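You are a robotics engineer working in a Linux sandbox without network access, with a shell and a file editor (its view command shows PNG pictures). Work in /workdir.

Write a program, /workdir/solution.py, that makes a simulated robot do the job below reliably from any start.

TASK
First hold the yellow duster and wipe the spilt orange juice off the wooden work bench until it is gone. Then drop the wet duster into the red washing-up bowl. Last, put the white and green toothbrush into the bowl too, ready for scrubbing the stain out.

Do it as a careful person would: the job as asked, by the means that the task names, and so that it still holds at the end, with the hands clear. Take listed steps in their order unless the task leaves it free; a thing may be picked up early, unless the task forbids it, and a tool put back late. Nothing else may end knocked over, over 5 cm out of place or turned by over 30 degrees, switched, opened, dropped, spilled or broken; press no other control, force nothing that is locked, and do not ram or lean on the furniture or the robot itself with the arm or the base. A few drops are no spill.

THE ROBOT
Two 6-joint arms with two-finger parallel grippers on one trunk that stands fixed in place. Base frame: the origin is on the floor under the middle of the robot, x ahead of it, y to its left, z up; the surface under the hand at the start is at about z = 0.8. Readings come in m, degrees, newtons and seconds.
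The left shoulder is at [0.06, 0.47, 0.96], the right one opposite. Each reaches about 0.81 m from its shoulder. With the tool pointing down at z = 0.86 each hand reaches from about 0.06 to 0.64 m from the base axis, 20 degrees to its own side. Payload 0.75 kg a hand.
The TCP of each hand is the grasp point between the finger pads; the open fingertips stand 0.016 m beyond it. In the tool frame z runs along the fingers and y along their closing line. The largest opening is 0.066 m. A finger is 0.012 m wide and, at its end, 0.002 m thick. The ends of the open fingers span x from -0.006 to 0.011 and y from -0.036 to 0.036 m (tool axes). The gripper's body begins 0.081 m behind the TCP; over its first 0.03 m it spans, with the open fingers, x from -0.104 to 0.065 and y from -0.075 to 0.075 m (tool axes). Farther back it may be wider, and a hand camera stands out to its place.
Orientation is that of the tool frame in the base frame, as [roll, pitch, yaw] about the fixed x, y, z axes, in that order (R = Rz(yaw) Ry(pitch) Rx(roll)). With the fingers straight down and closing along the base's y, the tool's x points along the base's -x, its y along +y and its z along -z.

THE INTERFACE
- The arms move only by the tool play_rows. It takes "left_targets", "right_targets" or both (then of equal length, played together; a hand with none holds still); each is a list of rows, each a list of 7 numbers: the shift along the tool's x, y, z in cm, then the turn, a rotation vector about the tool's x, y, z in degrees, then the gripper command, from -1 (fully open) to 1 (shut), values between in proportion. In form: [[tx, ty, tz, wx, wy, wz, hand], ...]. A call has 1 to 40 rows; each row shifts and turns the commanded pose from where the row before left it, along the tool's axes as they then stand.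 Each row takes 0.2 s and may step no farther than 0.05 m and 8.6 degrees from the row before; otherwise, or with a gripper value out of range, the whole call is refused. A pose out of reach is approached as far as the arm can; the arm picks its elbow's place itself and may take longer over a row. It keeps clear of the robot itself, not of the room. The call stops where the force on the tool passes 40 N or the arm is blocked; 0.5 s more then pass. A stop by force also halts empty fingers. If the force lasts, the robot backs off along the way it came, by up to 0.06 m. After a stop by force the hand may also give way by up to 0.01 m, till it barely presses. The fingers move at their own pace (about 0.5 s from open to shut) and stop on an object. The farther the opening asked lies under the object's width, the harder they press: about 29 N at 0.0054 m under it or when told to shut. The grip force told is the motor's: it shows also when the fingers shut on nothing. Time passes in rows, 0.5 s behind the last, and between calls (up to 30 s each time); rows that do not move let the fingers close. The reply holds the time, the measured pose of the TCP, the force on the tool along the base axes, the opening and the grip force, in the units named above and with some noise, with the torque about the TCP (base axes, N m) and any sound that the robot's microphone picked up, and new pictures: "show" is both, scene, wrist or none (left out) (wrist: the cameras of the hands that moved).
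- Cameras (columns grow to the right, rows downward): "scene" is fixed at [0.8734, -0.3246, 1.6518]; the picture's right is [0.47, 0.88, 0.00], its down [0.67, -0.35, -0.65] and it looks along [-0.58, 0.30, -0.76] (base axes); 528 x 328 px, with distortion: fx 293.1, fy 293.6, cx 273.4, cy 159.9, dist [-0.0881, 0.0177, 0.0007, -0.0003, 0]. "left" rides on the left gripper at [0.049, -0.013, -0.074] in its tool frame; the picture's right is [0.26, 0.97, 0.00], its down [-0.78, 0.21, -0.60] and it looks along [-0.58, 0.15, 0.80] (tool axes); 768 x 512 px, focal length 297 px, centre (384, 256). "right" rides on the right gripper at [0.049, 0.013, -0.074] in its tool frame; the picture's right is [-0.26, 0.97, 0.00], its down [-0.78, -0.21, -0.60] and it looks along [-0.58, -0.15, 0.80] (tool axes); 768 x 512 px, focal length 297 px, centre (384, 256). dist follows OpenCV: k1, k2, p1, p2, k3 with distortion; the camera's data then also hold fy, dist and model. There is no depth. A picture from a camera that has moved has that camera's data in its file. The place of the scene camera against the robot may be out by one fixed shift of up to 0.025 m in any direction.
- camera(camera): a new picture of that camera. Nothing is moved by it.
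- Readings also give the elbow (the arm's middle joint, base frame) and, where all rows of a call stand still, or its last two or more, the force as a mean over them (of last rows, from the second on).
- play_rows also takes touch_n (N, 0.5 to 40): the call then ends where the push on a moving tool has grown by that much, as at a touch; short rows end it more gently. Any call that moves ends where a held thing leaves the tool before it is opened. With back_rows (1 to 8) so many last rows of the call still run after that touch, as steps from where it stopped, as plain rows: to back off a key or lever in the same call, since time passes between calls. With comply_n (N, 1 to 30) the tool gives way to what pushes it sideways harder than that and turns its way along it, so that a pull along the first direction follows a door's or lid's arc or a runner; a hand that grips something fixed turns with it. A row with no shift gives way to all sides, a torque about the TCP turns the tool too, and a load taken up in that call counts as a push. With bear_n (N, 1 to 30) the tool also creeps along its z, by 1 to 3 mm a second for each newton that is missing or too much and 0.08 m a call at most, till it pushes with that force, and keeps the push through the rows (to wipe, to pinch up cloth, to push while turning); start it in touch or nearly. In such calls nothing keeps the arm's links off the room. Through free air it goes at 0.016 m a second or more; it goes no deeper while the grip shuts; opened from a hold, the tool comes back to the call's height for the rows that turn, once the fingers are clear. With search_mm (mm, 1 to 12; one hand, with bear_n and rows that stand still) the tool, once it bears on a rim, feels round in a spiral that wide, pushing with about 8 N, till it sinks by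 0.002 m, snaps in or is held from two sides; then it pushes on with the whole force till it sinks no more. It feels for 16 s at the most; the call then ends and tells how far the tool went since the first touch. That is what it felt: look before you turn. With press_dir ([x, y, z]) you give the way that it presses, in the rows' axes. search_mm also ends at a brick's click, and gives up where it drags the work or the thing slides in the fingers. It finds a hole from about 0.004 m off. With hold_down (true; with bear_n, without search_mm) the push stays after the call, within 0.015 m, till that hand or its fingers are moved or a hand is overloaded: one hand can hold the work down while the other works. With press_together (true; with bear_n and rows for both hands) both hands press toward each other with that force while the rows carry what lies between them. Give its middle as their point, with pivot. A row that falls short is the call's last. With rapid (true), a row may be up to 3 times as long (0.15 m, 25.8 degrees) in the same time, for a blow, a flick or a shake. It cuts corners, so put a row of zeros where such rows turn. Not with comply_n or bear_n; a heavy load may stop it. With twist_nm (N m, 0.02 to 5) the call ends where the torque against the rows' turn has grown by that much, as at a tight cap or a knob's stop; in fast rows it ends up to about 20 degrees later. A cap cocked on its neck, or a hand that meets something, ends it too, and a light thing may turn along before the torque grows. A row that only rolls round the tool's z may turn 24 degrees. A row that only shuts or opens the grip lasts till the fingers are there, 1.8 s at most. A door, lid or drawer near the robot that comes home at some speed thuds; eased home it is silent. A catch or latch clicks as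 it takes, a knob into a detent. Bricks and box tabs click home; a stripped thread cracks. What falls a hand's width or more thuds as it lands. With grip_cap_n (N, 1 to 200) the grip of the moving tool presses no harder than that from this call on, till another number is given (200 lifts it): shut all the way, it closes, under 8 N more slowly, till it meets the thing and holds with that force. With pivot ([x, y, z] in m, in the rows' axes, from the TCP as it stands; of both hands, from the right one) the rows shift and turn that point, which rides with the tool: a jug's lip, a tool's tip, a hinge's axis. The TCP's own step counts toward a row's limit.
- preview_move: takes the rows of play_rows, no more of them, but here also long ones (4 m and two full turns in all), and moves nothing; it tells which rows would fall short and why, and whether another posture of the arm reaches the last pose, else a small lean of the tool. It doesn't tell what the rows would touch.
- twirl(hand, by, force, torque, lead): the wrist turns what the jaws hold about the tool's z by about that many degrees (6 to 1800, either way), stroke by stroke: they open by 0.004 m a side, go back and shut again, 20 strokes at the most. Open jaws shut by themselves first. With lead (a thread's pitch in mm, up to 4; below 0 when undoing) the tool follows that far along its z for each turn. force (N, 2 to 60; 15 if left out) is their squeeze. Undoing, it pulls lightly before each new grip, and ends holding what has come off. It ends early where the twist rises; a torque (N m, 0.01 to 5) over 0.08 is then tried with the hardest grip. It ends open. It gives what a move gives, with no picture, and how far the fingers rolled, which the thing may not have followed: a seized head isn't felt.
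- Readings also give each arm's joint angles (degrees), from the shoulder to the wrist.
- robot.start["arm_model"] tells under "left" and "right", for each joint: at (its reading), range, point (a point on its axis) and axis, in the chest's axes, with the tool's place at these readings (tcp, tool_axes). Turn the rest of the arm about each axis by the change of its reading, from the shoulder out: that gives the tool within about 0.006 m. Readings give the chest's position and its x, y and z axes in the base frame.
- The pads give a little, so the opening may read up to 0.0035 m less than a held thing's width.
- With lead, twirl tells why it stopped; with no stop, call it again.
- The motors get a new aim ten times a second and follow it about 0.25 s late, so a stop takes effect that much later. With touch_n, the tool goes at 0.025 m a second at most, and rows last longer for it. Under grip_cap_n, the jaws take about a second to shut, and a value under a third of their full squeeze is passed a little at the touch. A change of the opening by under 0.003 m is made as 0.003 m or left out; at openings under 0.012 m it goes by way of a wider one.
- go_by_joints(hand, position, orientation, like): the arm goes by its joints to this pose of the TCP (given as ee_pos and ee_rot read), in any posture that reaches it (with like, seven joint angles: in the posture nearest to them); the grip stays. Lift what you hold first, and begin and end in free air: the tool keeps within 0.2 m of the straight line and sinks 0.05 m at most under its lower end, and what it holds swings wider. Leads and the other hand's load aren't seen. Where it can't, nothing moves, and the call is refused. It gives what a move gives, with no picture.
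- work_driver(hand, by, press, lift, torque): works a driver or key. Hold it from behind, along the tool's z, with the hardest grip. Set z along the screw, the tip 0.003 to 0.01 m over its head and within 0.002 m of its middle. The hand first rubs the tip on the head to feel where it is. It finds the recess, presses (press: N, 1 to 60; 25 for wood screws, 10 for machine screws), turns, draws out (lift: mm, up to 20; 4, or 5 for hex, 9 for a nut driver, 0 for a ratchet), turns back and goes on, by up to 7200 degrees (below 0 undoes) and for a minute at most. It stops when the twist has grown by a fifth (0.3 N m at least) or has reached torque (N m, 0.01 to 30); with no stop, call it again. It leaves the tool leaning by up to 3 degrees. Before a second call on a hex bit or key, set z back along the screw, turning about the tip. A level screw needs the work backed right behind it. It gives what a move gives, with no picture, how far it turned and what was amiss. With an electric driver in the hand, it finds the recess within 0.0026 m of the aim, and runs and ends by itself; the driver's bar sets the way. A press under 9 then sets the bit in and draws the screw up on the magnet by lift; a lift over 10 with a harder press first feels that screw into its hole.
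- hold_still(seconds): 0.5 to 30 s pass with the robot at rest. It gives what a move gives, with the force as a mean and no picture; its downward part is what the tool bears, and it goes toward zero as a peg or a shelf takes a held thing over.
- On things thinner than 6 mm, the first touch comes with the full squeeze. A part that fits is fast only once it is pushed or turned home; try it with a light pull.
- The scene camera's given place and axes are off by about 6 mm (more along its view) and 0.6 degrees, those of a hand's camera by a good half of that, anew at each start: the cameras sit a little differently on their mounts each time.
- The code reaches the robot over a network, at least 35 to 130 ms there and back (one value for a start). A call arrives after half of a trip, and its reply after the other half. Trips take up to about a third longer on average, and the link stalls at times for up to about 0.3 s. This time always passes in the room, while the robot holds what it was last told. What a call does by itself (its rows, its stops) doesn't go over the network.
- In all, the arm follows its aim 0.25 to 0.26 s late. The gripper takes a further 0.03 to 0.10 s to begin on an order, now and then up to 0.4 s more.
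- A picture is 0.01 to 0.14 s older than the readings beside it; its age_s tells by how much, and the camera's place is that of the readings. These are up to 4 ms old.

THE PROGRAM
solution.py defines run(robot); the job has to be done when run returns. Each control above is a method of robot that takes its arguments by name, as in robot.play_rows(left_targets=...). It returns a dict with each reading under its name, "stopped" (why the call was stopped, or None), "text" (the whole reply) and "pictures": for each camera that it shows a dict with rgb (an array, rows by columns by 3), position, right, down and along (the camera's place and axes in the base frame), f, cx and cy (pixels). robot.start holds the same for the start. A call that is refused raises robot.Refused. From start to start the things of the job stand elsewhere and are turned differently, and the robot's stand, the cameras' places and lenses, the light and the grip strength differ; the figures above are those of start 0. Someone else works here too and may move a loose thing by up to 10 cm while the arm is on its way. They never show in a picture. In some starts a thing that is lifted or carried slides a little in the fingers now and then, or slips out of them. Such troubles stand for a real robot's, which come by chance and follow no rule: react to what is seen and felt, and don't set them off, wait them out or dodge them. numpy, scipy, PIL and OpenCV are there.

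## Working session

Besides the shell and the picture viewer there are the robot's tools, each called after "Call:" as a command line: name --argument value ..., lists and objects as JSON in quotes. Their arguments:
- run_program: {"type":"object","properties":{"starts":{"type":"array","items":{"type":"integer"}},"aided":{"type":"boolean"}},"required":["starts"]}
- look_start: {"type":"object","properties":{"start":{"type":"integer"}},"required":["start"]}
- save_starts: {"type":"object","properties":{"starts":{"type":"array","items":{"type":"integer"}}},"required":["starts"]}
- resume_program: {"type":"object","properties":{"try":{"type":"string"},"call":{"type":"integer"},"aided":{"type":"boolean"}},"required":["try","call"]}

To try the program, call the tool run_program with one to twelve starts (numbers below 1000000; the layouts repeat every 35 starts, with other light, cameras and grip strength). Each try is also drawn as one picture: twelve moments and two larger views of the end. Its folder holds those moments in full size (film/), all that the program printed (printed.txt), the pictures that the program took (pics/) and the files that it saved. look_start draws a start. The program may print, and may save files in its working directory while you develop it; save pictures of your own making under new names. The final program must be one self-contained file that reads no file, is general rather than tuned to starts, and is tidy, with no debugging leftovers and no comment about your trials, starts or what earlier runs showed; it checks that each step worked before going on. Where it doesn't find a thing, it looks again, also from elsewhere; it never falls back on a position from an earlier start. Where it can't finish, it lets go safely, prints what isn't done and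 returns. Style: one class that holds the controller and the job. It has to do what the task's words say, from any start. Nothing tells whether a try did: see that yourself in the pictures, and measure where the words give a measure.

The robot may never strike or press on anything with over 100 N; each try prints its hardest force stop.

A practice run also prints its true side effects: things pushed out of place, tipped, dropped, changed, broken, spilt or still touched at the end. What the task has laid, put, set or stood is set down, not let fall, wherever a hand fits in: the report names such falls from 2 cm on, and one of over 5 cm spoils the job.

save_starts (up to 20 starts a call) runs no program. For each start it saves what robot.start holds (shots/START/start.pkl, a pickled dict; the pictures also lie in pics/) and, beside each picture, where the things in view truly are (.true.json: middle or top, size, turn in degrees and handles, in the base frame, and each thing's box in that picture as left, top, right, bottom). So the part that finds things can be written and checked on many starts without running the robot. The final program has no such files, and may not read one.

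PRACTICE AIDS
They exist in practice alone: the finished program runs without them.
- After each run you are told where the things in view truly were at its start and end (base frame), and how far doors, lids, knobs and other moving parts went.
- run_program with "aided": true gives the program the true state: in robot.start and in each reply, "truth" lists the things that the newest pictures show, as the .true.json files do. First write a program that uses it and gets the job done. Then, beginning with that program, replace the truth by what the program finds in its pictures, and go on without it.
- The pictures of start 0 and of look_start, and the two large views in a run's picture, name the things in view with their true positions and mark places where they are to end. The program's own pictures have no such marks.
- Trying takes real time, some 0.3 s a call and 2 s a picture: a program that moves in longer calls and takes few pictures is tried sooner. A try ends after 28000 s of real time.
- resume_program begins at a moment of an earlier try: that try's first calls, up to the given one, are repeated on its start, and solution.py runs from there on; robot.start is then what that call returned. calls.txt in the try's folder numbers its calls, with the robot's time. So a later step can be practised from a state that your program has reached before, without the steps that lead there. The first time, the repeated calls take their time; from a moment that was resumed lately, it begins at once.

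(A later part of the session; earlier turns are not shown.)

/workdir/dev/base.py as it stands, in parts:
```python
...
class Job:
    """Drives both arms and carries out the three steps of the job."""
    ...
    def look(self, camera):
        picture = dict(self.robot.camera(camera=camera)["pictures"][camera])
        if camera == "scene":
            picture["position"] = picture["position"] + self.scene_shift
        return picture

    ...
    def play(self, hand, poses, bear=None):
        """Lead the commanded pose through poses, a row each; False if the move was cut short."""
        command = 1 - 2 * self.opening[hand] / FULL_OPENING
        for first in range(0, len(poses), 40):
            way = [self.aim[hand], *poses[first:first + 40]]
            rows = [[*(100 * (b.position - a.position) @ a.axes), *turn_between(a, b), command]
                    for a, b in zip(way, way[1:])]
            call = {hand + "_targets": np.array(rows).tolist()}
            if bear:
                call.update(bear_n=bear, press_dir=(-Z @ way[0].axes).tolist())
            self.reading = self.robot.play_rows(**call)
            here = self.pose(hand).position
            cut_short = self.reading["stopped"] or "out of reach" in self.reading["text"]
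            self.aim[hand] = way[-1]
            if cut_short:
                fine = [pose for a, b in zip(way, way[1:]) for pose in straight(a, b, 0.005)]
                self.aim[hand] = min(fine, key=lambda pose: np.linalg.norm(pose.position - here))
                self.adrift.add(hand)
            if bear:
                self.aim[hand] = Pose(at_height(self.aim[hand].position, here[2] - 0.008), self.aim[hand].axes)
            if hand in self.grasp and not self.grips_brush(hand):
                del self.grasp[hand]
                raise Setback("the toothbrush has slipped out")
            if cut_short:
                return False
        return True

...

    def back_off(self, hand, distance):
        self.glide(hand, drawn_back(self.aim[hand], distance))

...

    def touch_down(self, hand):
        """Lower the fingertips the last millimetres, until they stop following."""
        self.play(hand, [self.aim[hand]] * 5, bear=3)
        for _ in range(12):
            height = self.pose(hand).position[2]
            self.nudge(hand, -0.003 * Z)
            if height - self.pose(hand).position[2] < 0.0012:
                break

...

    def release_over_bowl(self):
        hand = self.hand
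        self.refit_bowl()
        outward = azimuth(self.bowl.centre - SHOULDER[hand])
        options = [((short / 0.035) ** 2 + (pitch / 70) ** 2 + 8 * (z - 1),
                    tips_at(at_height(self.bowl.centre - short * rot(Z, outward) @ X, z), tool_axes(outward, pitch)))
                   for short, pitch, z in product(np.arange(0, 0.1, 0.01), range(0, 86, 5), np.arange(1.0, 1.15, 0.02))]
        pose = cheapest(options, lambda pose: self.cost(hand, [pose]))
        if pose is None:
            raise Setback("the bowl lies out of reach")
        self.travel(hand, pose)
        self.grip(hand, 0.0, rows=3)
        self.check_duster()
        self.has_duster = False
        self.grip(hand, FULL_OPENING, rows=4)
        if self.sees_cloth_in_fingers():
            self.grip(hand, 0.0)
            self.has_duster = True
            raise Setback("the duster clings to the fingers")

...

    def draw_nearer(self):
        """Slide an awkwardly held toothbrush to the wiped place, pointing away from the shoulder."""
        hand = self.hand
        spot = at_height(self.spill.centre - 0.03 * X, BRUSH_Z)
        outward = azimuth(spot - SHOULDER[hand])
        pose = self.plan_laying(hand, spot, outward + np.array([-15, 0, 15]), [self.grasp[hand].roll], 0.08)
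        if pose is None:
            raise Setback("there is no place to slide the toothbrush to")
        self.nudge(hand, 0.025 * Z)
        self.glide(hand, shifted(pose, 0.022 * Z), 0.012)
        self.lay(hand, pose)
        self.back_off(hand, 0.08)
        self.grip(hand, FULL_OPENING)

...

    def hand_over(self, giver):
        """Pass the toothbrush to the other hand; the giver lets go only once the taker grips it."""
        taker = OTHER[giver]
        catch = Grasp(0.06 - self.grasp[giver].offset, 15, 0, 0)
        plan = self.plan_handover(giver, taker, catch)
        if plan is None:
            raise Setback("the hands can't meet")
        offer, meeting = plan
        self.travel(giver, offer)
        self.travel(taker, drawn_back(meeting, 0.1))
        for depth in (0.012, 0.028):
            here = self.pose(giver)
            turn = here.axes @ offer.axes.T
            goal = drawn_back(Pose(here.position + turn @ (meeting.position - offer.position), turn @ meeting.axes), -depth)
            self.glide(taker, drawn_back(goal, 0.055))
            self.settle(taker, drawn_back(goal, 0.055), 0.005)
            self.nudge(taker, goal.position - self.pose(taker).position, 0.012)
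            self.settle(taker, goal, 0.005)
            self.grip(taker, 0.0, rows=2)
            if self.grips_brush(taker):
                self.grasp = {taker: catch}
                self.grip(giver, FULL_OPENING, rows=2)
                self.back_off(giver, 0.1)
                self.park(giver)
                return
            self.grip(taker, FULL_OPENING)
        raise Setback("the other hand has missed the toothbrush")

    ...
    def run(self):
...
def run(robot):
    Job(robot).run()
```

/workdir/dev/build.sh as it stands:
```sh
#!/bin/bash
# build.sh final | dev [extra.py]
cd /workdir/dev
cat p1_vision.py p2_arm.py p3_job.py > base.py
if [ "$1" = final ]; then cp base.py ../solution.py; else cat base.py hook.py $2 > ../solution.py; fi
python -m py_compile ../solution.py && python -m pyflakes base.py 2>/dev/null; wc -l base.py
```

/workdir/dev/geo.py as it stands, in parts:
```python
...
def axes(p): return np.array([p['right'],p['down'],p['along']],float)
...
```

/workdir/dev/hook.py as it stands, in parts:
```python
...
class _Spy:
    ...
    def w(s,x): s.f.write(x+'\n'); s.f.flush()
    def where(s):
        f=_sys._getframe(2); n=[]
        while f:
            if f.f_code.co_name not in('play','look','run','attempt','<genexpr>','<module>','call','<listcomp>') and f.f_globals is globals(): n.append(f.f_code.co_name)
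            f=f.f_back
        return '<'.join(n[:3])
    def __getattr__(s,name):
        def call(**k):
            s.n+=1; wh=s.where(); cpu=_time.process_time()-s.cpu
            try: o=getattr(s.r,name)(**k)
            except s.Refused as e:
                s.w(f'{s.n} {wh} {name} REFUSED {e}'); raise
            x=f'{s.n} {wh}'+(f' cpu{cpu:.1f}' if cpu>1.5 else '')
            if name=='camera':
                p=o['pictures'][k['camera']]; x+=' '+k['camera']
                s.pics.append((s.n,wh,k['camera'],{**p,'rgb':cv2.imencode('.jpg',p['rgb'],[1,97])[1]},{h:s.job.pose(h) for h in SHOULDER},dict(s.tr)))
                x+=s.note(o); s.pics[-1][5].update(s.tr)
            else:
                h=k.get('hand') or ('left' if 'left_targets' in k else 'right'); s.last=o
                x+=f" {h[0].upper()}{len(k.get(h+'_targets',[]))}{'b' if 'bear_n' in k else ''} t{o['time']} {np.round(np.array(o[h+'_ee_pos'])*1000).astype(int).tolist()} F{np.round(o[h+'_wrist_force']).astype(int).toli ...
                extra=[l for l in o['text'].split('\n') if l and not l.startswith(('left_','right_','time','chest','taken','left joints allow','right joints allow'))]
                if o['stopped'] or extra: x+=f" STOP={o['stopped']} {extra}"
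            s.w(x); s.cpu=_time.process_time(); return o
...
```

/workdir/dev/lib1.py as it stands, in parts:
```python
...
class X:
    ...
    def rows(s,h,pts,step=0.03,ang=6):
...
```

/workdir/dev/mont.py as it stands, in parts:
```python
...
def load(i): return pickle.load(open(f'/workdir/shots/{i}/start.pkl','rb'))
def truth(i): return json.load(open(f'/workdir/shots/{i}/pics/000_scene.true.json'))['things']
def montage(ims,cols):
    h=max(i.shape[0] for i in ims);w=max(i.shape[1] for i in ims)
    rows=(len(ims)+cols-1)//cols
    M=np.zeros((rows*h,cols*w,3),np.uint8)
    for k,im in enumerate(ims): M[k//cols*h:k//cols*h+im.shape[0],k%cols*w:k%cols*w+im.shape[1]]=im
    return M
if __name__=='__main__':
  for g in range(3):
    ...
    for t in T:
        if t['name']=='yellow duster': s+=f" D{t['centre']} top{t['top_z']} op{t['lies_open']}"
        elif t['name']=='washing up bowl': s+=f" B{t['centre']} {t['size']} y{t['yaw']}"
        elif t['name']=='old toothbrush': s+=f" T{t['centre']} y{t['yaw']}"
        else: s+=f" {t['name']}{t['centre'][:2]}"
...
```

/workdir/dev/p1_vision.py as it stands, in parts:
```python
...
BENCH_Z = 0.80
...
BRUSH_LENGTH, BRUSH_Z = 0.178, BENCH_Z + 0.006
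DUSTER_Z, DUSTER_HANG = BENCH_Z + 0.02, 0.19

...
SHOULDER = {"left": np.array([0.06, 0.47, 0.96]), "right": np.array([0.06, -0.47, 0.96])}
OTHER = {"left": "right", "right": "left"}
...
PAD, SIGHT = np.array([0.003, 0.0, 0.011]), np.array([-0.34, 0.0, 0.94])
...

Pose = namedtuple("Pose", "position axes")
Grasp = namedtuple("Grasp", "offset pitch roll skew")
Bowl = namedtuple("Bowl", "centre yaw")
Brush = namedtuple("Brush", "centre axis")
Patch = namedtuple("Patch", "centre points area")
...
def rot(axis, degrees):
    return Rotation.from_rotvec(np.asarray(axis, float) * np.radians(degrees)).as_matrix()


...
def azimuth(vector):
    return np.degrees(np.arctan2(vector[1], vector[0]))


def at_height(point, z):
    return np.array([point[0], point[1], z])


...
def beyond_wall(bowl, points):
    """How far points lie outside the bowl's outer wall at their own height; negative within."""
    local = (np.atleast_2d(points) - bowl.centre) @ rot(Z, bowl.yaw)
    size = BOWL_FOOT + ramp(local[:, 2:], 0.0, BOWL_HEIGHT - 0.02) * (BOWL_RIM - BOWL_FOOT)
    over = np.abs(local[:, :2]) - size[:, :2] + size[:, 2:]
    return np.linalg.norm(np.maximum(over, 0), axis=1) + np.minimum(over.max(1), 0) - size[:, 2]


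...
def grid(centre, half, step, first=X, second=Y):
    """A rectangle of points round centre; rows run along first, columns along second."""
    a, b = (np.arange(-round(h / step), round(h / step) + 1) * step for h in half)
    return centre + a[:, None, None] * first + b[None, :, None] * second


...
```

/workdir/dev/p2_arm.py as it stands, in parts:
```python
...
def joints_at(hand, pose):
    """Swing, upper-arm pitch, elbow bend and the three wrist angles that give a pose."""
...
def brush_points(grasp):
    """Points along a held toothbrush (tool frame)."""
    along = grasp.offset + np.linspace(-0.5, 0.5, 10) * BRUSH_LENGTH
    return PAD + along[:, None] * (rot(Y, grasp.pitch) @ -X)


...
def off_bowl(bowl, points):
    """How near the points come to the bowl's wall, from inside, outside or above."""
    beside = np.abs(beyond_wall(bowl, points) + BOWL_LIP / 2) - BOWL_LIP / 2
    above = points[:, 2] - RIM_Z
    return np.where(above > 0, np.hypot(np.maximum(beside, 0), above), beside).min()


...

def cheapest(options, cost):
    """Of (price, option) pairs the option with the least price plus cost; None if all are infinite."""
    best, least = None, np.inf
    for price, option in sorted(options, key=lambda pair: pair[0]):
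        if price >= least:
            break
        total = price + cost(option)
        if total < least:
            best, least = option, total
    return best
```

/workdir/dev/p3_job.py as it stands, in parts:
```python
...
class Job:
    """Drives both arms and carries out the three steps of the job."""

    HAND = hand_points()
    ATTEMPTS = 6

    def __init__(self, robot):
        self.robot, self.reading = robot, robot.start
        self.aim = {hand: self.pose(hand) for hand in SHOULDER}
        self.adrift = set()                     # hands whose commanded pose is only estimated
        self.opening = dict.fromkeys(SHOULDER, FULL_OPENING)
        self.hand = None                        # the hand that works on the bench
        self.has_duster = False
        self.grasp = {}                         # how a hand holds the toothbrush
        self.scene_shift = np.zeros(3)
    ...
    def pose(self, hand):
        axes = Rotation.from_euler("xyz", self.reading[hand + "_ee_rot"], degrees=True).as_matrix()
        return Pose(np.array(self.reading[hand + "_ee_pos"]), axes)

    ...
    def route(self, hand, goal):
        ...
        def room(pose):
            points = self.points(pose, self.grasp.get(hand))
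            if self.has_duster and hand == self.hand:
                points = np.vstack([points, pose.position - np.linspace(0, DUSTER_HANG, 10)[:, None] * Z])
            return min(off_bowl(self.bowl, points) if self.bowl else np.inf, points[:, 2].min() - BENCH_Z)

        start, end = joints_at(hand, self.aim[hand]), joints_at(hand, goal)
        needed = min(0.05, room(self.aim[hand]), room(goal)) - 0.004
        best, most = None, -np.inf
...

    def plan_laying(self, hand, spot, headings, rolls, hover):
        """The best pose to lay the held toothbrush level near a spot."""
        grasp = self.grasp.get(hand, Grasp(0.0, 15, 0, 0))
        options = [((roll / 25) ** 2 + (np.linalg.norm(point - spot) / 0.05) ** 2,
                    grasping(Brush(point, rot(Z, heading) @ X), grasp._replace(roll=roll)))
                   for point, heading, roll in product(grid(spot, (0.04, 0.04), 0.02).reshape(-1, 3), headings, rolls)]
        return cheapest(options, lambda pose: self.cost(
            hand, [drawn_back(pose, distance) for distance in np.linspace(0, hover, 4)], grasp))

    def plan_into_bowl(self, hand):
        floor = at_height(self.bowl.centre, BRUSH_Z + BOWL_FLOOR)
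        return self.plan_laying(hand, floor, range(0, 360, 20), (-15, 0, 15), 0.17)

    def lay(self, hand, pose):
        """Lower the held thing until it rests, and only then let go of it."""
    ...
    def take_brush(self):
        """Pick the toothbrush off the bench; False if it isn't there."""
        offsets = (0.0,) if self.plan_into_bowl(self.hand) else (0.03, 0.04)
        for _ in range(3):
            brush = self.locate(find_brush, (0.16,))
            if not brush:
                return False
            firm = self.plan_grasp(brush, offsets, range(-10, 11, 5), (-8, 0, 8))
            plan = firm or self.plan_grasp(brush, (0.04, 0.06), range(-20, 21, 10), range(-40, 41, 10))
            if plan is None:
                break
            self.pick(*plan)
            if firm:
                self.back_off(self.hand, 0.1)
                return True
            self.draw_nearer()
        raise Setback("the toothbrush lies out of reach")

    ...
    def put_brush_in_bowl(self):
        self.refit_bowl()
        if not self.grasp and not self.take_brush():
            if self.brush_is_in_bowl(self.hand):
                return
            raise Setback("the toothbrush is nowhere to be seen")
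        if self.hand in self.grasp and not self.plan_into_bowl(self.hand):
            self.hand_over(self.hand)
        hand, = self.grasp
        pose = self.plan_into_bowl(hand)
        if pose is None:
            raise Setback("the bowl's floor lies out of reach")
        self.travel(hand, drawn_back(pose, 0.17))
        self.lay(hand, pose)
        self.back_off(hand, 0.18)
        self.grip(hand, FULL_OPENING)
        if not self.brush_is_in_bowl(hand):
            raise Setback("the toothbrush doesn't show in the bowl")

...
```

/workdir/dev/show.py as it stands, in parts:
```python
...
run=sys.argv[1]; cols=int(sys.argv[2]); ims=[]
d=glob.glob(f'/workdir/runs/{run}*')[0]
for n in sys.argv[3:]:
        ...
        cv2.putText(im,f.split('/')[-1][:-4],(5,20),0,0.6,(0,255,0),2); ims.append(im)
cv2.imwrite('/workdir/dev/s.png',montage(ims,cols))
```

```bash
cd /workdir/dev; wc -l p1_vision.py p2_arm.py p3_job.py; cat > mock.py <<'E'
import sys,time,base
from base import *
from mont import truth,load
class Mock:
    class Refused(Exception): pass
    def __init__(s,i):
        s.start=dict(load(i)); s.T={t['name']:t for t in truth(i)}; s.t=0; s.calls=0; s.pics=0
        s.cmd={h:Pose(np.array(s.start[h+'_ee_pos']),Rotation.from_euler('xyz',s.start[h+'_ee_rot'],degrees=True).as_matrix()) for h in SHOULDER}
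        s.w={h:0.066 for h in SHOULDER}; s.D=at_height(s.T['yellow duster']['centre'],DUSTER_Z)
        b=s.T['washing up bowl']; s.B=Bowl(at_height(b['centre'],0.8),b['yaw']); t=s.T['old toothbrush']; s.br=Brush(at_height(t['centre'],BRUSH_Z),rot(Z,t['yaw'])@X)
        s.dropped=False; s.wiped=False; s.minroom=(9,''); s.minb=(999,''); s.minw=(999,''); s.hh=9; s.notes=[]
    def camera(s,camera): s.pics+=1; return {'pictures':{camera:{'position':np.zeros(3)}}}
    def play_rows(s,**k):
        h='left' if 'left_targets' in k else 'right'; rows=k[h+'_targets']; assert 1<=len(rows)<=40
        f=sys._getframe(1); n=[]
        while f: n.append(f.f_code.co_name); f=f.f_back
        wh=[x for x in n if x not in('play','glide','travel','<genexpr>','nudge','grip','settle','back_off','touch_down')][0]
        for r in rows:
            assert np.linalg.norm(r[:3])<=5 and np.linalg.norm(r[3:6])<=8.6 and abs(r[6])<=1
            p=s.cmd[h]; p=s.cmd[h]=Pose(p.position+p.axes@r[:3]/100,p.axes@rot(r[3:6],1)); s.t+=0.2
            pts=p.position+Job.HAND@p.axes.T; s.minroom=min(s.minroom,(round(off_bowl(s.B,pts),3),wh)); q=joints_at(h,p)
            s.minb=min(s.minb,(round(q[2]),wh)); s.minw=min(s.minw,(round(q[4]),wh))
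            o=s.cmd[OTHER[h]]
            if np.linalg.norm(o.position-p.position)<0.3:
                from scipy.spatial import cKDTree
                s.hh=min(s.hh,cKDTree(pts).query(o.position+Job.HAND@o.axes.T)[0].min())
        if 'bear_n' in k: s.cmd[h]=Pose(at_height(p.position,s.floor(p)-0.008),p.axes)
        g=rows[-1][6]; w=0.033*(1-g); s.w[h]=max(w,0.011); s.t+=0.5; s.calls+=1
        if wh=='wipe': s.wiped=True
        if wh=='release_over_bowl' and g<0: s.notes.append(f'drop{np.linalg.norm((p.position+p.axes@PAD-s.B.centre)[:2]):.3f}@{p.position[2]:.2f}')
        if wh=='lay' and g<0 and 'draw_nearer' in n: s.br=Brush(at_height(p.position+p.axes@brush_points(s.g).mean(0),BRUSH_Z),rot(Z,azimuth(p.axes[:,1])-90)@X); s.notes.append('DRAG')
        if wh=='pick' and g==1: s.g=sys._getframe(3).f_locals.get('grasp'); s.notes.append(str(tuple(s.g)))
        if wh=='hand_over' and g==1 and len(rows)==2 and h=='left': s.notes.append(f'H{(p.position-s.D).round(2)}')
        o={'stopped':None,'text':''}
        for h in SHOULDER:
            p=s.cmd[h]; o[h+'_ee_pos']=at_height(p.position,max(p.position[2],s.floor(p))); o[h+'_ee_rot']=Rotation.from_matrix(p.axes).as_euler('xyz',degrees=True); o[h+'_width']=s.w[h]
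        return o
    def floor(s,p): return 0.8+(0.007 if beyond_wall(s.B,p.position)[0]<0 else 0)-0.016*p.axes[2,2]+0.011*abs(p.axes[2,0])
def patch(c,r):
    P=grid(c,(r,r),0.003).reshape(-1,3); P=P[np.linalg.norm(P-c,axis=1)<r]; return Patch(c,P,3.14*r*r)
for i in (map(int,sys.argv[1:]) if sys.argv[1:] else range(35)):
    m=Mock(i)
    base.find_bowl=lambda p,g=None:m.B
    base.find_duster=lambda *a:patch(m.D,0.08)
    base.find_spill=lambda *a:None if m.wiped else patch(at_height(m.D+[0.238,-0.012,0],0.8),0.04)
    base.find_brush=lambda *a:m.br
    base.trace_brush=lambda p,g,l:(g,0.178)
    base.share=lambda p,pts,t:(1.0 if t is not is_yellow or j.has_duster else 0.0)
    base.duster_in_bowl=lambda *a:(True,[]); base.brush_in_bowl=lambda *a:True
    out=[]; base.print=out.append
    t0=time.time(); j=Job(m); j.run()
    print(i,f't{m.t:.0f} c{m.calls} p{m.pics} cpu{time.time()-t0:.0f}',m.minroom,m.minb,m.minw,f'hh{m.hh:.3f}',*m.notes,[o for o in out if not o.startswith('Done')][:2])
E
python mock.py 2>&1 | sed 's/np.float64//g'
```

```text
  342 p1_vision.py
  110 p2_arm.py
  633 p3_job.py
 1085 total
0 t93 c57 p25 cpu2 ((0.01), 'put_brush_in_bowl') (34, 'lay') (26, 'wipe') hh0.093 drop0.000@1.01 (0.0, 15, 0, 0) []
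1 t119 c65 p25 cpu2 ((0.03), 'lay') (46, 'release_over_bowl') (23, 'wipe') hh0.029 drop0.020@1.01 (0.03, 25, 5, 0) H[0.14 0.   0.22] []
2 t116 c65 p25 cpu3 ((0.026), 'lay') (43, 'release_over_bowl') (23, 'release_over_bowl') hh0.029 drop0.010@1.01 (0.03, 30, -5, -8) H[0.16 0.   0.2 ] []
3 t117 c65 p25 cpu3 ((0.023), 'put_brush_in_bowl') (31, 'wipe') (15, 'wipe') hh0.029 drop0.060@1.03 (0.03, 35, 5, 0) H[0.05 0.   0.22] []
4 t113 c65 p25 cpu3 ((0.026), 'lay') (41, 'park') (26, 'pinch') hh0.029 drop0.000@1.01 (0.03, 30, 0, 0) H[0.12 0.03 0.2 ] []
5 t114 c65 p25 cpu2 ((0.02), 'lay') (30, 'park') (24, 'wipe') hh0.029 drop0.040@1.01 (0.03, 25, 0, 0) H[0.05 0.   0.2 ] []
6 t140 c84 p29 cpu3 ((0.029), 'lay') (34, 'draw_nearer') (18, 'wipe') hh0.028 drop0.040@1.01 (0.04, 30, -20, -10) DRAG (0.03, 15, 0, 0) H[0.08 0.   0.22] []
7 t113 c65 p25 cpu2 ((0.026), 'lay') (40, 'confirm') (23, 'release_over_bowl') hh0.028 drop0.010@1.01 (0.03, 15, 0, 0) H[0.16 0.   0.2 ] []
8 t119 c65 p25 cpu2 ((0.03), 'lay') (34, 'confirm') (25, 'wipe') hh0.028 drop0.020@1.01 (0.03, 35, -5, -8) H[0.12 0.   0.2 ] []
9 t110 c66 p25 cpu3 ((0.026), 'lay') (31, 'wipe') (12, 'wipe') hh0.029 drop0.040@1.01 (0.03, 30, 0, 0) H[0.05 0.   0.2 ] []
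10 t116 c65 p25 cpu2 ((0.026), 'lay') (43, 'park') (24, 'wipe') hh0.029 drop0.020@1.01 (0.03, 30, 0, 0) H[0.08 0.03 0.2 ] []
11 t135 c83 p29 cpu3 ((0.026), 'lay') (31, 'draw_nearer') (24, 'wipe') hh0.029 drop0.020@1.01 (0.04, 25, 20, 10) DRAG (0.03, 20, 0, 0) H[0.08 0.03 0.2 ] []
12 t96 c58 p25 cpu2 ((-0.001), 'put_brush_in_bowl') (34, 'park') (26, 'pinch') hh0.064 drop0.000@1.01 (0.03, 25, -5, -8) []
13 t117 c66 p25 cpu2 ((0.035), 'lay') (20, 'confirm') (24, 'wipe') hh0.028 drop0.040@1.01 (0.04, 30, 5, 0) H[ 0.15 -0.    0.2 ] []
14 t92 c57 p25 cpu2 ((0.006), 'lay') (33, 'lay') (26, 'wipe') hh0.070 drop0.000@1.01 (0.0, 15, 0, 0) []
15 t115 c68 p25 cpu2 ((0.031), 'lay') (21, 'confirm') (20, 'wipe') hh0.028 drop0.040@1.03 (0.03, 35, -10, -8) H[0.16 0.   0.2 ] []
16 t115 c65 p25 cpu2 ((0.026), 'lay') (40, 'confirm') (23, 'release_over_bowl') hh0.029 drop0.010@1.01 (0.03, 30, 0, 0) H[0.16 0.   0.2 ] []
17 t96 c58 p25 cpu2 ((-0.001), 'put_brush_in_bowl') (36, 'lay') (26, 'pinch') hh9.000 drop0.000@1.01 (0.03, 25, 0, 0) []
18 t117 c65 p25 cpu2 ((0.03), 'lay') (44, 'confirm') (25, 'wipe') hh0.029 drop0.020@1.01 (0.03, 25, 0, 0) H[0.16 0.03 0.2 ] []
19 t114 c65 p25 cpu2 ((0.035), 'lay') (30, 'confirm') (24, 'wipe') hh0.028 drop0.040@1.01 (0.04, 35, -5, -8) H[ 0.15 -0.    0.2 ] []
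20 t92 c57 p25 cpu2 ((0.019), 'lay') (32, 'lay') (24, 'wipe') hh9.000 drop0.000@1.01 (0.0, 15, 0, 0) []
21 t114 c65 p25 cpu2 ((0.026), 'lay') (40, 'confirm') (23, 'release_over_bowl') hh0.028 drop0.010@1.01 (0.03, 15, 0, 0) H[0.16 0.   0.2 ] []
22 t117 c65 p25 cpu2 ((0.021), 'lay') (39, 'release_over_bowl') (19, 'wipe') hh0.029 drop0.050@1.03 (0.03, 35, -5, 0) H[0.05 0.   0.18] []
23 t113 c65 p25 cpu2 ((0.026), 'lay') (43, 'release_over_bowl') (23, 'release_over_bowl') hh0.028 drop0.010@1.01 (0.03, 15, 0, 0) H[0.16 0.   0.2 ] []
24 t116 c66 p25 cpu2 ((0.023), 'put_brush_in_bowl') (43, 'park') (19, 'wipe') hh0.028 drop0.020@1.01 (0.03, 15, 0, 0) H[0.05 0.03 0.22] []
25 t103 c57 p25 cpu2 ((0.033), 'lay') (45, 'pick') (28, 'pinch') hh9.000 drop0.000@1.01 (0.0, 10, 5, 0) []
26 t114 c65 p25 cpu2 ((0.03), 'lay') (49, 'release_over_bowl') (25, 'wipe') hh0.029 drop0.020@1.01 (0.03, 20, 0, 0) H[0.16 0.03 0.2 ] []
27 t114 c65 p25 cpu2 ((0.026), 'lay') (41, 'confirm') (23, 'release_over_bowl') hh0.028 drop0.010@1.01 (0.03, 15, 0, 0) H[0.16 0.   0.2 ] []
28 t120 c69 p25 cpu2 ((0.029), 'lay') (30, 'pick') (23, 'wipe') hh0.028 drop0.020@1.01 (0.03, 30, -10, -8) H[0.12 0.   0.2 ] []
29 t115 c66 p25 cpu2 ((0.023), 'put_brush_in_bowl') (29, 'park') (24, 'wipe') hh0.028 drop0.000@1.01 (0.03, 15, 0, 0) H[0.16 0.05 0.2 ] []
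30 t114 c65 p25 cpu2 ((0.026), 'lay') (43, 'confirm') (23, 'release_over_bowl') hh0.029 drop0.010@1.01 (0.03, 30, -5, 0) H[0.16 0.   0.2 ] []
31 t96 c57 p25 cpu2 ((0.008), 'put_brush_in_bowl') (45, 'lay') (23, 'pinch') hh9.000 drop0.000@1.01 (0.0, 35, -5, -8) []
32 t123 c69 p25 cpu2 ((0.023), 'put_brush_in_bowl') (44, 'pick') (23, 'release_over_bowl') hh0.029 drop0.010@1.01 (0.03, 25, -10, -8) H[0.08 0.03 0.2 ] []
33 t114 c65 p25 cpu2 ((0.026), 'lay') (30, 'confirm') (23, 'release_over_bowl') hh0.029 drop0.010@1.01 (0.03, 30, -5, -8) H[0.16 0.   0.2 ] []
34 t116 c65 p25 cpu2 ((0.035), 'lay') (31, 'confirm') (23, 'release_over_bowl') hh0.029 drop0.010@1.01 (0.04, 30, 5, 0) H[ 0.15 -0.    0.2 ] []
```

```bash
cd /workdir/dev; python - <<'E'
s=open('mock.py').read()
s=s.replace("s.minb=min(s.minb,(round(q[2]),wh));","\n            if VERB and q[2]<32: print(wh,n[:5],p.position.round(3),q.round(),j.aim[h].position.round(3))\n            s.minb=min(s.minb,(round(q[2]),wh));").replace("class Mock:","VERB=len(sys.argv)>1\nclass Mock:")
open('mock.py','w').write(s)
E
python mock.py 13 5 2>&1 | sed 's/np.float64//g' | cut -c1-200 | head -30
```

```text
confirm ['play', 'travel', 'confirm', 'locate', 'survey'] [ 0.315 -0.062  1.118] [ 58.  43.  20.   0. 115.  55.] [ 0.284 -0.062  1.135]
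confirm ['play', 'travel', 'confirm', 'locate', 'survey'] [ 0.346 -0.065  1.1  ] [ 55.  43.  24.   0. 110.  49.] [ 0.284 -0.062  1.135]
confirm ['play', 'travel', 'confirm', 'locate', 'survey'] [ 0.377 -0.072  1.082] [ 51.  43.  28.   0. 104.  43.] [ 0.284 -0.062  1.135]
13 t117 c66 p25 cpu2 ((0.035), 'lay') (20, 'confirm') (24, 'wipe') hh0.028 drop0.040@1.01 (0.04, 30, 5, 0) H[ 0.15 -0.    0.2 ] []
park ['play', 'travel', 'park', 'survey', 'wipe_up_juice'] [0.308 0.104 1.144] [-56.  34.  30.  -0. 116. -56.] [0.282 0.071 1.136]
5 t114 c65 p25 cpu2 ((0.02), 'lay') (30, 'park') (24, 'wipe') hh0.029 drop0.040@1.01 (0.03, 25, 0, 0) H[0.05 0.   0.2 ] []
```

```bash
cd /workdir/dev; python - <<'E'
s=open('p2_arm.py').read()
s=s.replace('''def cheapest(options, cost):
    """Of (price, option) pairs the option with the least price plus cost; None if all are infinite."""
    best, least = None, np.inf''','''def cheapest(options, cost, limit=np.inf):
    """Of (price, option) pairs the option with the least price plus cost, if that is under limit."""
    best, least = None, limit''')
open('p2_arm.py','w').write(s)
s=open('p3_job.py').read()
s=s.replace('''            points = self.points(pose, self.grasp.get(hand))
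            if self.has_duster and hand == self.hand:
                points = np.vstack([points, pose.position - np.linspace(0, DUSTER_HANG, 10)[:, None] * Z])
            return min(off_bowl(self.bowl, points) if self.bowl else np.inf, points[:, 2].min() - BENCH_Z)
''','''            points = self.points(pose, self.grasp.get(hand))
            height = points[:, 2].min() - BENCH_Z
            if self.has_duster and hand == self.hand:
                cloth = grid(pose.position - DUSTER_HANG * Z, (0.04, 0.04), 0.02).reshape(-1, 3)
                points = np.vstack([points, cloth])
            return min(height, off_bowl(self.bowl, points)) if self.bowl else height
''')
s=s.replace('''    def plan_laying(self, hand, spot, headings, rolls, hover):''','''    def plan_laying(self, hand, spot, headings, rolls, hover, limit=np.inf):''')
s=s.replace('''for distance in np.linspace(0, hover, 4)], grasp))''','''for distance in np.linspace(0, hover, 4)], grasp), limit)''')
s=s.replace('''    def plan_into_bowl(self, hand):''','''    def plan_into_bowl(self, hand, limit=np.inf):''').replace("(-15, 0, 15), 0.17)\n\n    def lay","(-15, 0, 15), 0.17, limit)\n\n    def lay")
s=s.replace("(0.0,) if self.plan_into_bowl(self.hand) else","(0.0,) if self.plan_into_bowl(self.hand, self.EASY) else").replace("and not self.plan_into_bowl(self.hand):","and not self.plan_into_bowl(self.hand, 2 * self.EASY):")
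s=s.replace("    ATTEMPTS = 6\n","    ATTEMPTS = 6\n    EASY = 2.0      # the cost up to which a pose counts as well within reach and clear of the bowl\n")
open('p3_job.py','w').write(s)
s=open('p1_vision.py').read()
s=s.replace("BENCH_Z + 0.02, 0.19","BENCH_Z + 0.02, 0.16")
open('p1_vision.py','w').write(s)
E
./build.sh dev; python mock.py 0 12 14 17 20 31 25 9 22 2>&1 | sed 's/np.float64//g' | grep -v "^[a-z]" | cut -c1-200
```

```text
1088 base.py
0 t119 c65 p25 cpu2 ((0.03), 'lay') (43, 'park') (26, 'wipe') hh0.028 drop0.000@1.01 (0.03, 15, 0, 0) H[0.13 0.03 0.2 ] []
12 t116 c66 p25 cpu2 ((0.026), 'lay') (34, 'park') (26, 'pinch') hh0.029 drop0.000@1.01 (0.03, 25, -5, -8) H[0.12 0.03 0.2 ] []
14 t118 c65 p25 cpu2 ((0.03), 'lay') (43, 'park') (26, 'wipe') hh0.028 drop0.000@1.01 (0.03, 15, 0, 0) H[0.11 0.03 0.2 ] []
17 t118 c66 p25 cpu2 ((0.026), 'lay') (44, 'park') (26, 'pinch') hh0.029 drop0.000@1.01 (0.03, 25, 0, 0) H[0.12 0.03 0.2 ] []
20 t117 c66 p25 cpu2 ((0.022), 'put_brush_in_bowl') (50, 'hand_over') (24, 'wipe') hh0.028 drop0.000@1.01 (0.03, 15, 0, 0) H[0.08 0.05 0.22] []
31 t118 c66 p25 cpu3 ((0.026), 'lay') (49, 'pick') (23, 'pinch') hh0.029 drop0.000@1.01 (0.03, 30, -5, -8) H[0.08 0.05 0.22] []
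25 t105 c57 p25 cpu1 ((0.033), 'lay') (45, 'pick') (28, 'pinch') hh9.000 drop0.000@1.01 (0.0, 10, 5, 0) []
9 t111 c66 p25 cpu3 ((0.026), 'lay') (31, 'wipe') (12, 'wipe') hh0.029 drop0.040@1.01 (0.03, 30, 0, 0) H[0.05 0.   0.2 ] []
22 t119 c66 p25 cpu2 ((0.021), 'lay') (39, 'release_over_bowl') (19, 'wipe') hh0.029 drop0.050@1.03 (0.03, 35, -5, 0) H[0.05 0.   0.18] []
```

Call:
run_program --starts '[9]' --aided true

```text
start 9: the program ran to its end; ended at 142 s after 91 calls; force stops 0; side effects: none; picture: runs/006_start9/film.png
truly, at the start (base frame, m): yellow duster middle [0.391, -0.093, 0.814], its own corners [[0.494, -0.061, 0.802], [0.468, -0.13, 0.81], [0.276, -0.159, 0.788], [0.376, 0.003, 0.801]], 32% lying open; washing up bowl middle [0.52, 0.17, 0.875], turned -90.0 degrees; old toothbrush middle [0.649, -0.175, 0.808], turned -3.0 degrees
truly, at the end (base frame, m): yellow duster middle [0.502, 0.136, 0.823], its own corners [[0.589, 0.161, 0.822], [0.522, 0.113, 0.807], [0.458, 0.109, 0.805], [0.46, 0.22, 0.805]], 21% lying open; washing up bowl middle [0.52, 0.17, 0.875], turned -90.0 degrees; old toothbrush middle [0.547, 0.167, 0.851], turned 121.0 degrees
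truly, parts that move: left bench drawer slides from 0 (shut) to 320 (open) mm: 0 at the start, 0 to 0 on the way, 0 at the end
[50 t69.4] Done: wipe up the juice
[58 t80.6] Done: drop the duster into the bowl
[88 t127.1] Done: put the toothbrush into the bowl
```

```bash
cd /workdir; cut -c1-190 runs/006_start9/log.txt | sed 's/<wipe_up_juice//;s/<put_brush_in_bowl//'
```

```text
      find_bowl -> Bowl([0.493 0.177],89)
      find_duster -> Patch([ 0.37  -0.091],158cm2)
1 travel<park<survey L10 t2.8 [303,469,1108] F[10,-1,10] w65.9 q[-1,-27,108,1,90,-1]
2 refit_bowl<survey scene
      find_bowl -> Bowl([0.493 0.176],89)
3 survey scene
      find_brush -> Brush([ 0.696 -0.185  0.806],176)
      cheapest -> Pose([ 0.59  -0.233  0.956],z[ 0.28  0.13 -0.95],h24)
4 travel<confirm<locate R10 t6.7 [590,-233,960] F[5,3,6] w65.9 q[24,34,60,1,68,0]
5 confirm<locate<survey right
      find_brush -> Brush([ 0.656 -0.181  0.806],-0)
      cheapest -> Pose([ 0.579 -0.218  0.916],z[ 0.28  0.13 -0.95],h26)
6 travel<confirm<locate R3 t8.2 [580,-218,923] F[5,2,7] w65.9 q[26,35,66,1,60,0]
7 confirm<locate<survey right
      find_brush -> Brush([ 0.655 -0.176  0.806],0)
      find_spill -> Patch([ 0.662 -0.111],37cm2)
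      cheapest -> Pose([ 0.557 -0.174  0.958],z[ 0.27  0.16 -0.95],h31)
8 travel<confirm<locate R3 t9.7 [555,-176,943] F[-8,-5,-7] w65.9 q[30,35,62,1,66,0]
9 confirm<locate<survey right
      find_spill -> Patch([ 0.621 -0.109],30cm2)
      cheapest -> Pose([ 0.554 -0.153  0.903],z[ 0.26  0.17 -0.95],h33)
10 travel<confirm<locate R3 t10.9 [555,-153,908] F[5,3,7] w65.9 q[32,38,64,0,60,0]
11 confirm<locate<survey right
      find_spill -> Patch([ 0.62  -0.106],29cm2)
      find_spill -> Patch([ 0.601 -0.102],33cm2)
      find_brush -> Brush([ 0.628 -0.169  0.806],177)
12 overviews<locate<take_duster scene
      find_duster -> Patch([ 0.385 -0.087],110cm2)
      cheapest -> Pose([ 0.352 -0.126  0.961],z[ 0.  0. -1.],h50)
13 travel<confirm<locate R8 t13.7 [352,-124,950] F[13,15,0] w65.9 q[50,21,82,0,77,0]
14 confirm<locate<take_duster right
      find_duster -> Patch([ 0.389 -0.097],137cm2)
      cheapest -> Pose([ 0.39  -0.098  0.816],z[ 0.14  0.23 -0.96],h19)
15 travel<pinch<take_duster R5 t15.4 [374,-121,903] F[12,13,0] w65.9 q[47,18,97,4,51,26]
16 glide<pinch<take_duster R4 t16.8 [387,-100,825] F[-11,-12,5] w65.9 q[47,29,96,4,39,26]
17 grip<pinch<take_duster R6b t18.6 [389,-97,825] F[-9,-10,7] w65.9 q[47,29,96,5,39,26]
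18 grip<pinch<take_duster R2b t24.3 [390,-95,820] F[-4,-6,9] w7.6 q[47,30,96,5,38,26]
19 glide<back_off<pinch R3 t26.0 [380,-111,859] F[8,10,-6] w5.1 q[47,24,98,4,44,26]
20 glide<pinch<take_duster R5 t27.5 [380,-111,1004] F[-1,-2,-8] w5.1 q[47,15,82,3,70,29]
21 sees_cloth_in_fingers<check_duster<pinch right duster=[0.385,-0.111,0.974],None
      share -> 0.683
22 wipe_up_juice scene duster=[0.385,-0.111,0.975],None
      find_brush -> Brush([ 0.651 -0.175  0.806],177)
      cheapest -> (Pose([ 0.516 -0.112  0.975],z[ 0.49  0.47 -0.73],h33),Pose([ 0.566 -0.112  0.815],z[ 0.49  0.47 -0.73],h33),Pose([ 0.66  -0.112  0.815],z[ 0.49  0.47 -0.73],h33))
23 travel<wipe R7 t30.9 [514,-110,979] F[3,3,7] w5.1 q[36,20,89,12,29,-1]
24 sees_cloth_in_fingers<check_duster<wipe right duster=[0.534,-0.111,0.949],None
      share -> 0.715
25 glide<wipe R6 t32.7 [561,-107,822] F[-13,-7,10] w5.1 q[33,41,85,36,13,-28]
26 grip<wipe R3b t33.9 [563,-107,822] F[-9,-5,7] w5.1 q[33,42,85,37,13,-29]
27 wipe R7b t35.8 [656,-104,821] F[-24,-10,8] w5.1 q[28,58,53,24,29,-18]
28 wipe R7b t37.8 [578,-90,822] F[17,5,9] w5.1 q[34,45,80,30,12,-21]
29 wipe R7b t39.8 [656,-81,821] F[-25,-12,9] w5.1 q[30,60,48,20,30,-13]
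30 wipe R7b t41.7 [575,-108,821] F[17,5,6] w5.1 q[33,43,83,40,12,-32]
31 wipe R7b t43.7 [657,-122,820] F[-22,-8,9] w5.1 q[27,55,58,29,27,-24]
32 wipe R7b t45.8 [578,-130,820] F[15,4,6] w5.1 q[30,42,87,52,12,-46]
33 glide<wipe R2 t46.7 [563,-115,822] F[-6,-5,-2] w5.1 q[33,41,85,33,14,-25]
34 glide<wipe R5 t48.3 [516,-111,947] F[16,10,-3] w5.1 q[36,23,90,12,26,-2]
35 sees_cloth_in_fingers<check_duster<wipe right duster=[0.531,-0.116,0.912],None toothbrush=[0.648,-0.187,0.808],4.0
      share -> 0.688
      cheapest -> (Pose([ 0.516 -0.112  0.975],z[ 0.49  0.47 -0.73],h33),Pose([ 0.566 -0.112  0.815],z[ 0.49  0.47 -0.73],h33),Pose([ 0.66  -0.112  0.815],z[ 0.49  0.47 -0.73],h33))
36 travel<wipe R2 t49.7 [515,-111,947] F[12,9,-5] w5.1 q[36,23,90,12,26,-2]
37 sees_cloth_in_fingers<check_duster<wipe right duster=[0.532,-0.116,0.911],None
      share -> 0.692
38 glide<wipe R6 t51.5 [564,-104,821] F[-14,-7,15] w5.1 q[34,42,85,40,12,-32]
39 grip<wipe R3b t52.7 [565,-104,821] F[-6,-2,6] w5.1 q[34,42,85,38,12,-30]
40 wipe R7b t54.7 [656,-103,820] F[-23,-10,9] w5.1 q[28,58,53,24,28,-18]
41 wipe R7b t56.6 [577,-128,820] F[15,4,6] w5.1 q[31,42,86,52,12,-45]
42 wipe R7b t58.6 [657,-123,820] F[-22,-9,9] w5.1 q[27,55,58,29,27,-24]
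43 wipe R7b t60.5 [578,-110,821] F[17,3,9] w5.1 q[32,43,83,41,12,-33]
44 wipe R7b t62.5 [657,-82,820] F[-25,-13,9] w5.1 q[30,60,47,20,30,-12]
45 wipe R7b t64.5 [576,-88,822] F[18,6,7] w5.1 q[35,45,80,30,12,-20]
46 glide<wipe R2 t65.4 [562,-108,822] F[13,10,-8] w5.1 q[33,42,84,31,15,-23]
47 glide<wipe R5 t67.0 [518,-109,951] F[15,10,-3] w5.1 q[36,23,89,12,27,-1]
48 sees_cloth_in_fingers<check_duster<wipe right duster=[0.533,-0.115,0.917],None
      share -> 0.692
      cheapest -> Pose([ 0.46  -0.106  0.99 ],z[ 0.    0.26 -0.97],h90)
49 travel<juice_left R9 t69.4 [458,-106,982] F[-19,-14,-7] w5.1 q[38,31,62,12,78,-53]
50 juice_left right duster=[0.463,-0.105,0.947],None
      find_spill -> None
      share -> 0.929
#### Done: wipe up the juice
51 refit_bowl<release_over_bowl<drop_duster scene
      find_bowl -> Bowl([0.517 0.171],89)
      cheapest -> Pose([0.483 0.124 1.008],z[ 0.5   0.71 -0.5 ],h55)
52 travel<release_over_bowl<drop_duster R24 t75.2 [479,122,995] F[-15,-23,-3] w4.9 q[55,46,50,0,26,0]
53 grip<release_over_bowl<drop_duster R3 t76.4 [480,123,995] F[-14,-22,-1] w4.9 q[55,46,50,0,26,0]
54 sees_cloth_in_fingers<check_duster<release_over_bowl right duster=[0.503,0.127,0.962],None
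      share -> 0.928
55 grip<release_over_bowl<drop_duster R4 t78.2 [480,124,996] F[-16,-22,-4] w65.9 q[55,46,50,0,25,0]
56 sees_cloth_in_fingers<release_over_bowl<drop_duster right duster=[0.501,0.136,0.824],None
      share -> 0
57 travel<duster_is_in_bowl<drop_duster R8 t80.6 [500,-200,1060] F[18,11,4] w65.9 q[31,15,73,0,68,0]
58 overviews<duster_is_in_bowl<drop_duster scene
      find_bowl -> Bowl([0.516 0.171],89)
      duster_in_bowl -> (True,(0, 3))
#### Done: drop the duster into the bowl
59 refit_bowl scene
      find_bowl -> Bowl([0.516 0.171],89)
      cheapest -> None
60 overviews<locate<take_brush scene
      find_brush -> Brush([ 0.649 -0.186  0.806],4)
      cheapest -> Pose([ 0.561 -0.229  0.932],z[ 0.28  0.13 -0.95],h26)
61 travel<confirm<locate R4 t83.5 [557,-226,927] F[-5,-3,3] w65.9 q[26,30,74,1,58,0]
62 confirm<locate<take_brush right
      find_brush -> Brush([ 0.653 -0.188  0.806],6)
      cheapest -> (Brush([ 0.653 -0.188  0.806],6),(0.03, 25, 0, 0))
63 travel<pick<take_brush R6 t85.6 [580,-195,889] F[-15,-10,0] w65.9 q[31,37,72,-12,50,31]
64 retrace<pick<take_brush right
      trace_brush -> (Brush([ 0.663 -0.179  0.806],6),0.208)
65 glide<pick<take_brush R2 t86.7 [599,-184,842] F[-18,-12,2] w44.1 q[31,45,66,-13,48,32]
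66 retrace<pick<take_brush right
      trace_brush -> (Brush([ 0.663 -0.177  0.806],6),0.214)
67 glide<settle<pick R1 t87.5 [607,-182,850] F[-21,-13,1] w44.1 q[31,46,63,-14,49,32]
68 glide<nudge<pick R3 t88.7 [620,-180,826] F[-21,-12,2] w44.1 q[31,50,59,-14,49,32]
69 touch_down<pick<take_brush R5b t90.2 [622,-178,822] F[-14,-7,10] w44.3 q[31,51,58,-14,48,32]
70 glide<nudge<touch_down R1 t91.0 [623,-178,822] F[-13,-6,11] w44.3 q[31,51,58,-14,48,32]
71 grip<pick<take_brush R2 t92.3 [626,-182,821] F[-1,-2,9] w10.8 q[30,51,58,-14,47,32]
72 glide<back_off<take_brush R4 t93.7 [582,-185,882] F[20,13,-3] w10.8 q[32,39,69,-14,51,33]
      cheapest -> None
      cheapest -> (Pose([ 0.426 -0.105  1.026],z[-0.03  0.89 -0.45],h30),Pose([ 0.47  -0.057  1.026],z[ 0.19 -0.85 -0.48],h-150))
73 travel<hand_over R16 t98.0 [427,-102,1014] F[16,9,-1] w10.8 q[27,17,96,71,58,-25]
74 travel<hand_over L26 t103.8 [448,30,1075] F[-14,11,-3] w65.9 q[38,18,83,57,42,-153]
75 glide<hand_over L3 t104.9 [461,-14,1034] F[-14,13,-1] w65.9 q[41,27,76,60,38,-154]
76 glide<nudge<hand_over L5 t106.5 [473,-66,1007] F[-15,18,-1] w65.9 q[44,38,63,56,37,-148]
77 grip<hand_over L2 t107.8 [474,-68,1010] F[-13,13,-1] w15.2 q[44,38,63,56,37,-147]
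78 grip<hand_over R2 t109.4 [426,-103,1015] F[2,1,-5] w65.9 q[27,17,97,71,59,-25]
79 glide<back_off<hand_over R4 t110.7 [432,-192,1063] F[15,5,0] w65.9 q[15,9,99,67,71,-24]
80 travel<park<hand_over R11 t113.6 [301,-468,1108] F[11,1,6] w65.9 q[-1,-28,108,1,90,-1]
      cheapest -> Pose([0.521 0.197 0.824],z[ 0.13 -0.22 -0.97],h-60)
81 travel L19 t118.5 [501,231,975] F[18,-9,1] w15.2 q[25,22,78,10,70,-38]
82 glide<lay L9 t120.8 [520,197,832] F[-9,6,4] w15.0 q[28,36,82,11,50,-39]
83 touch_down<lay L5b t122.4 [522,196,822] F[0,0,6] w15.0 q[28,38,82,12,48,-39]
84 glide<nudge<touch_down L1 t123.1 [523,195,820] F[1,1,7] w15.0 q[28,38,82,12,48,-39]
85 grip<lay L2 t124.4 [523,195,818] F[3,0,4] w40.1 q[28,38,82,12,48,-39]
86 glide<back_off L6 t126.1 [496,236,969] F[-3,1,-8] w40.1 q[24,21,80,10,69,-38]
87 grip L1 t127.1 [496,236,969] F[-2,0,-10] w65.9 q[24,21,80,10,69,-38]
88 brush_is_in_bowl left duster=[0.502,0.136,0.823],None toothbrush=[0.547,0.167,0.851],121.0
      find_bowl -> None
      brush_in_bowl -> True
#### Done: put the toothbrush into the bowl
89 grip<regroup cpu11.1 L1 t139.0 [497,236,974] F[5,-3,-4] w65.9 q[24,21,79,10,69,-38]
90 travel<park<regroup L10 t141.6 [304,472,1113] F[11,-1,7] w65.9 q[-2,-27,107,2,91,-2]
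91 grip<regroup R1 t142.4 [298,-469,1107] F[4,0,0] w65.9 q[-1,-28,108,1,90,-1]
```

View /workdir/runs/006_start9/film.png

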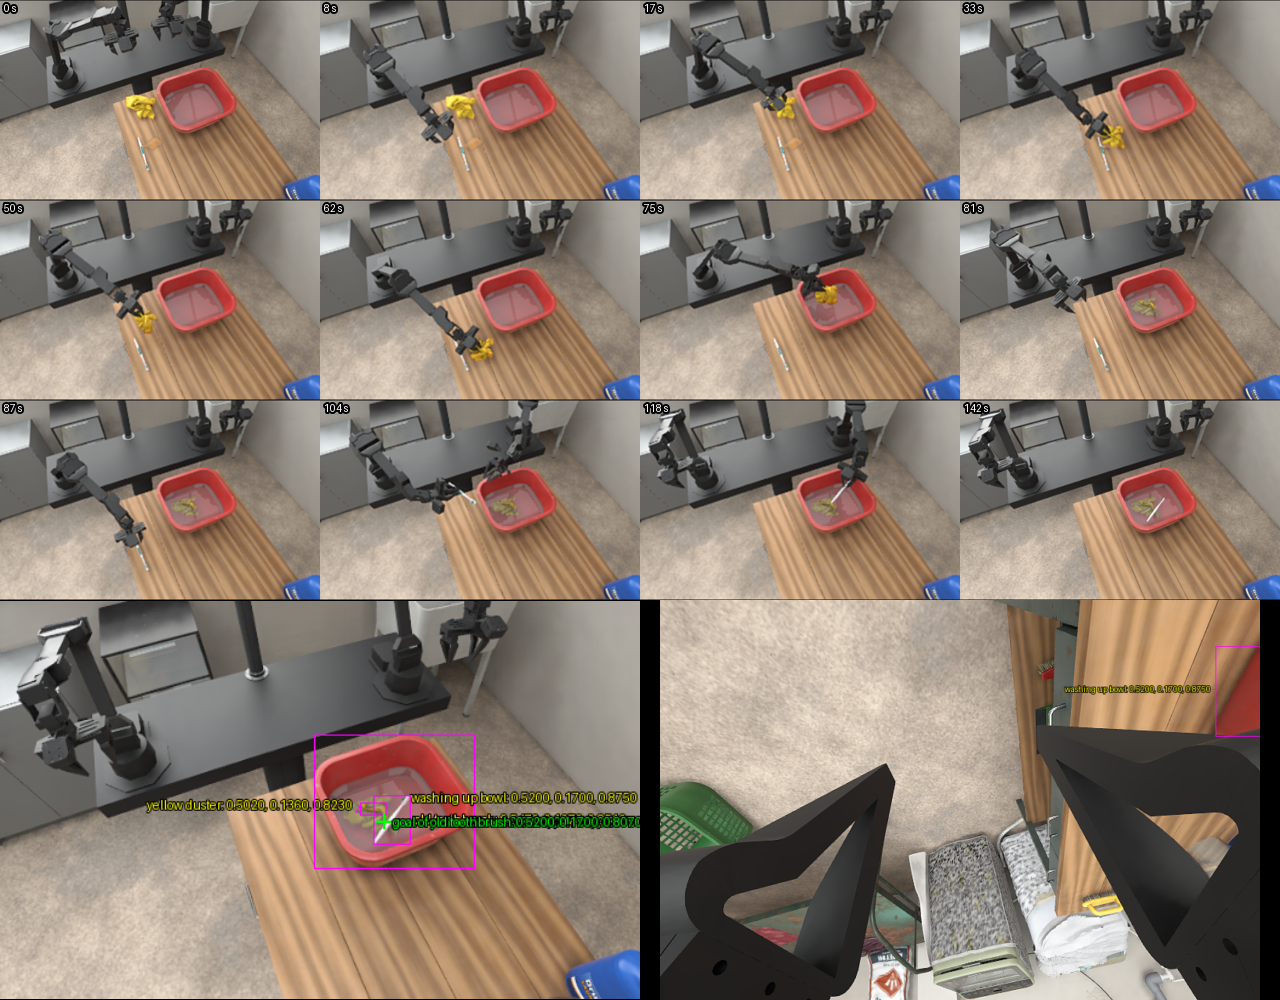

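```bash
cd /workdir/dev; cat > pv.py <<'E'
import pickle,glob,sys,cv2,numpy as np
from mont import montage
def pics(run):
    d=sorted(glob.glob(f'/workdir/runs/{run}*'))[0]; out={}
    for n,wh,cam,p,poses,tr in pickle.load(open(d+'/pics.pkl','rb')):
        p=dict(p); p['rgb']=cv2.imdecode(p['rgb'],1); out[n]=(wh,cam,p,poses,tr)
    return out
if __name__=='__main__':
    cols=int(sys.argv[1]); W=int(sys.argv[2]); ims=[]
    for a in sys.argv[3:]:
        run,sel=a.split(':'); P=pics(run)
        for s in sel.split(','):
            for n in ([int(s)] if s.isdigit() else [n for n in P if P[n][0].startswith(s)]):
                im=P[n][2]['rgb'][:,:,::-1]; im=cv2.resize(im,(W,int(W*im.shape[0]/im.shape[1])),interpolation=cv2.INTER_AREA if im.shape[1]>W else cv2.INTER_CUBIC)
                cv2.putText(im,f'{run}:{n}',(5,16),0,0.5,(0,255,0),1); ims.append(im)
    cv2.imwrite('/workdir/dev/s.png',montage(ims,cols))
E
python pv.py 3 512 006:9,11,50,62,66,88
```

```text
(no output)
```

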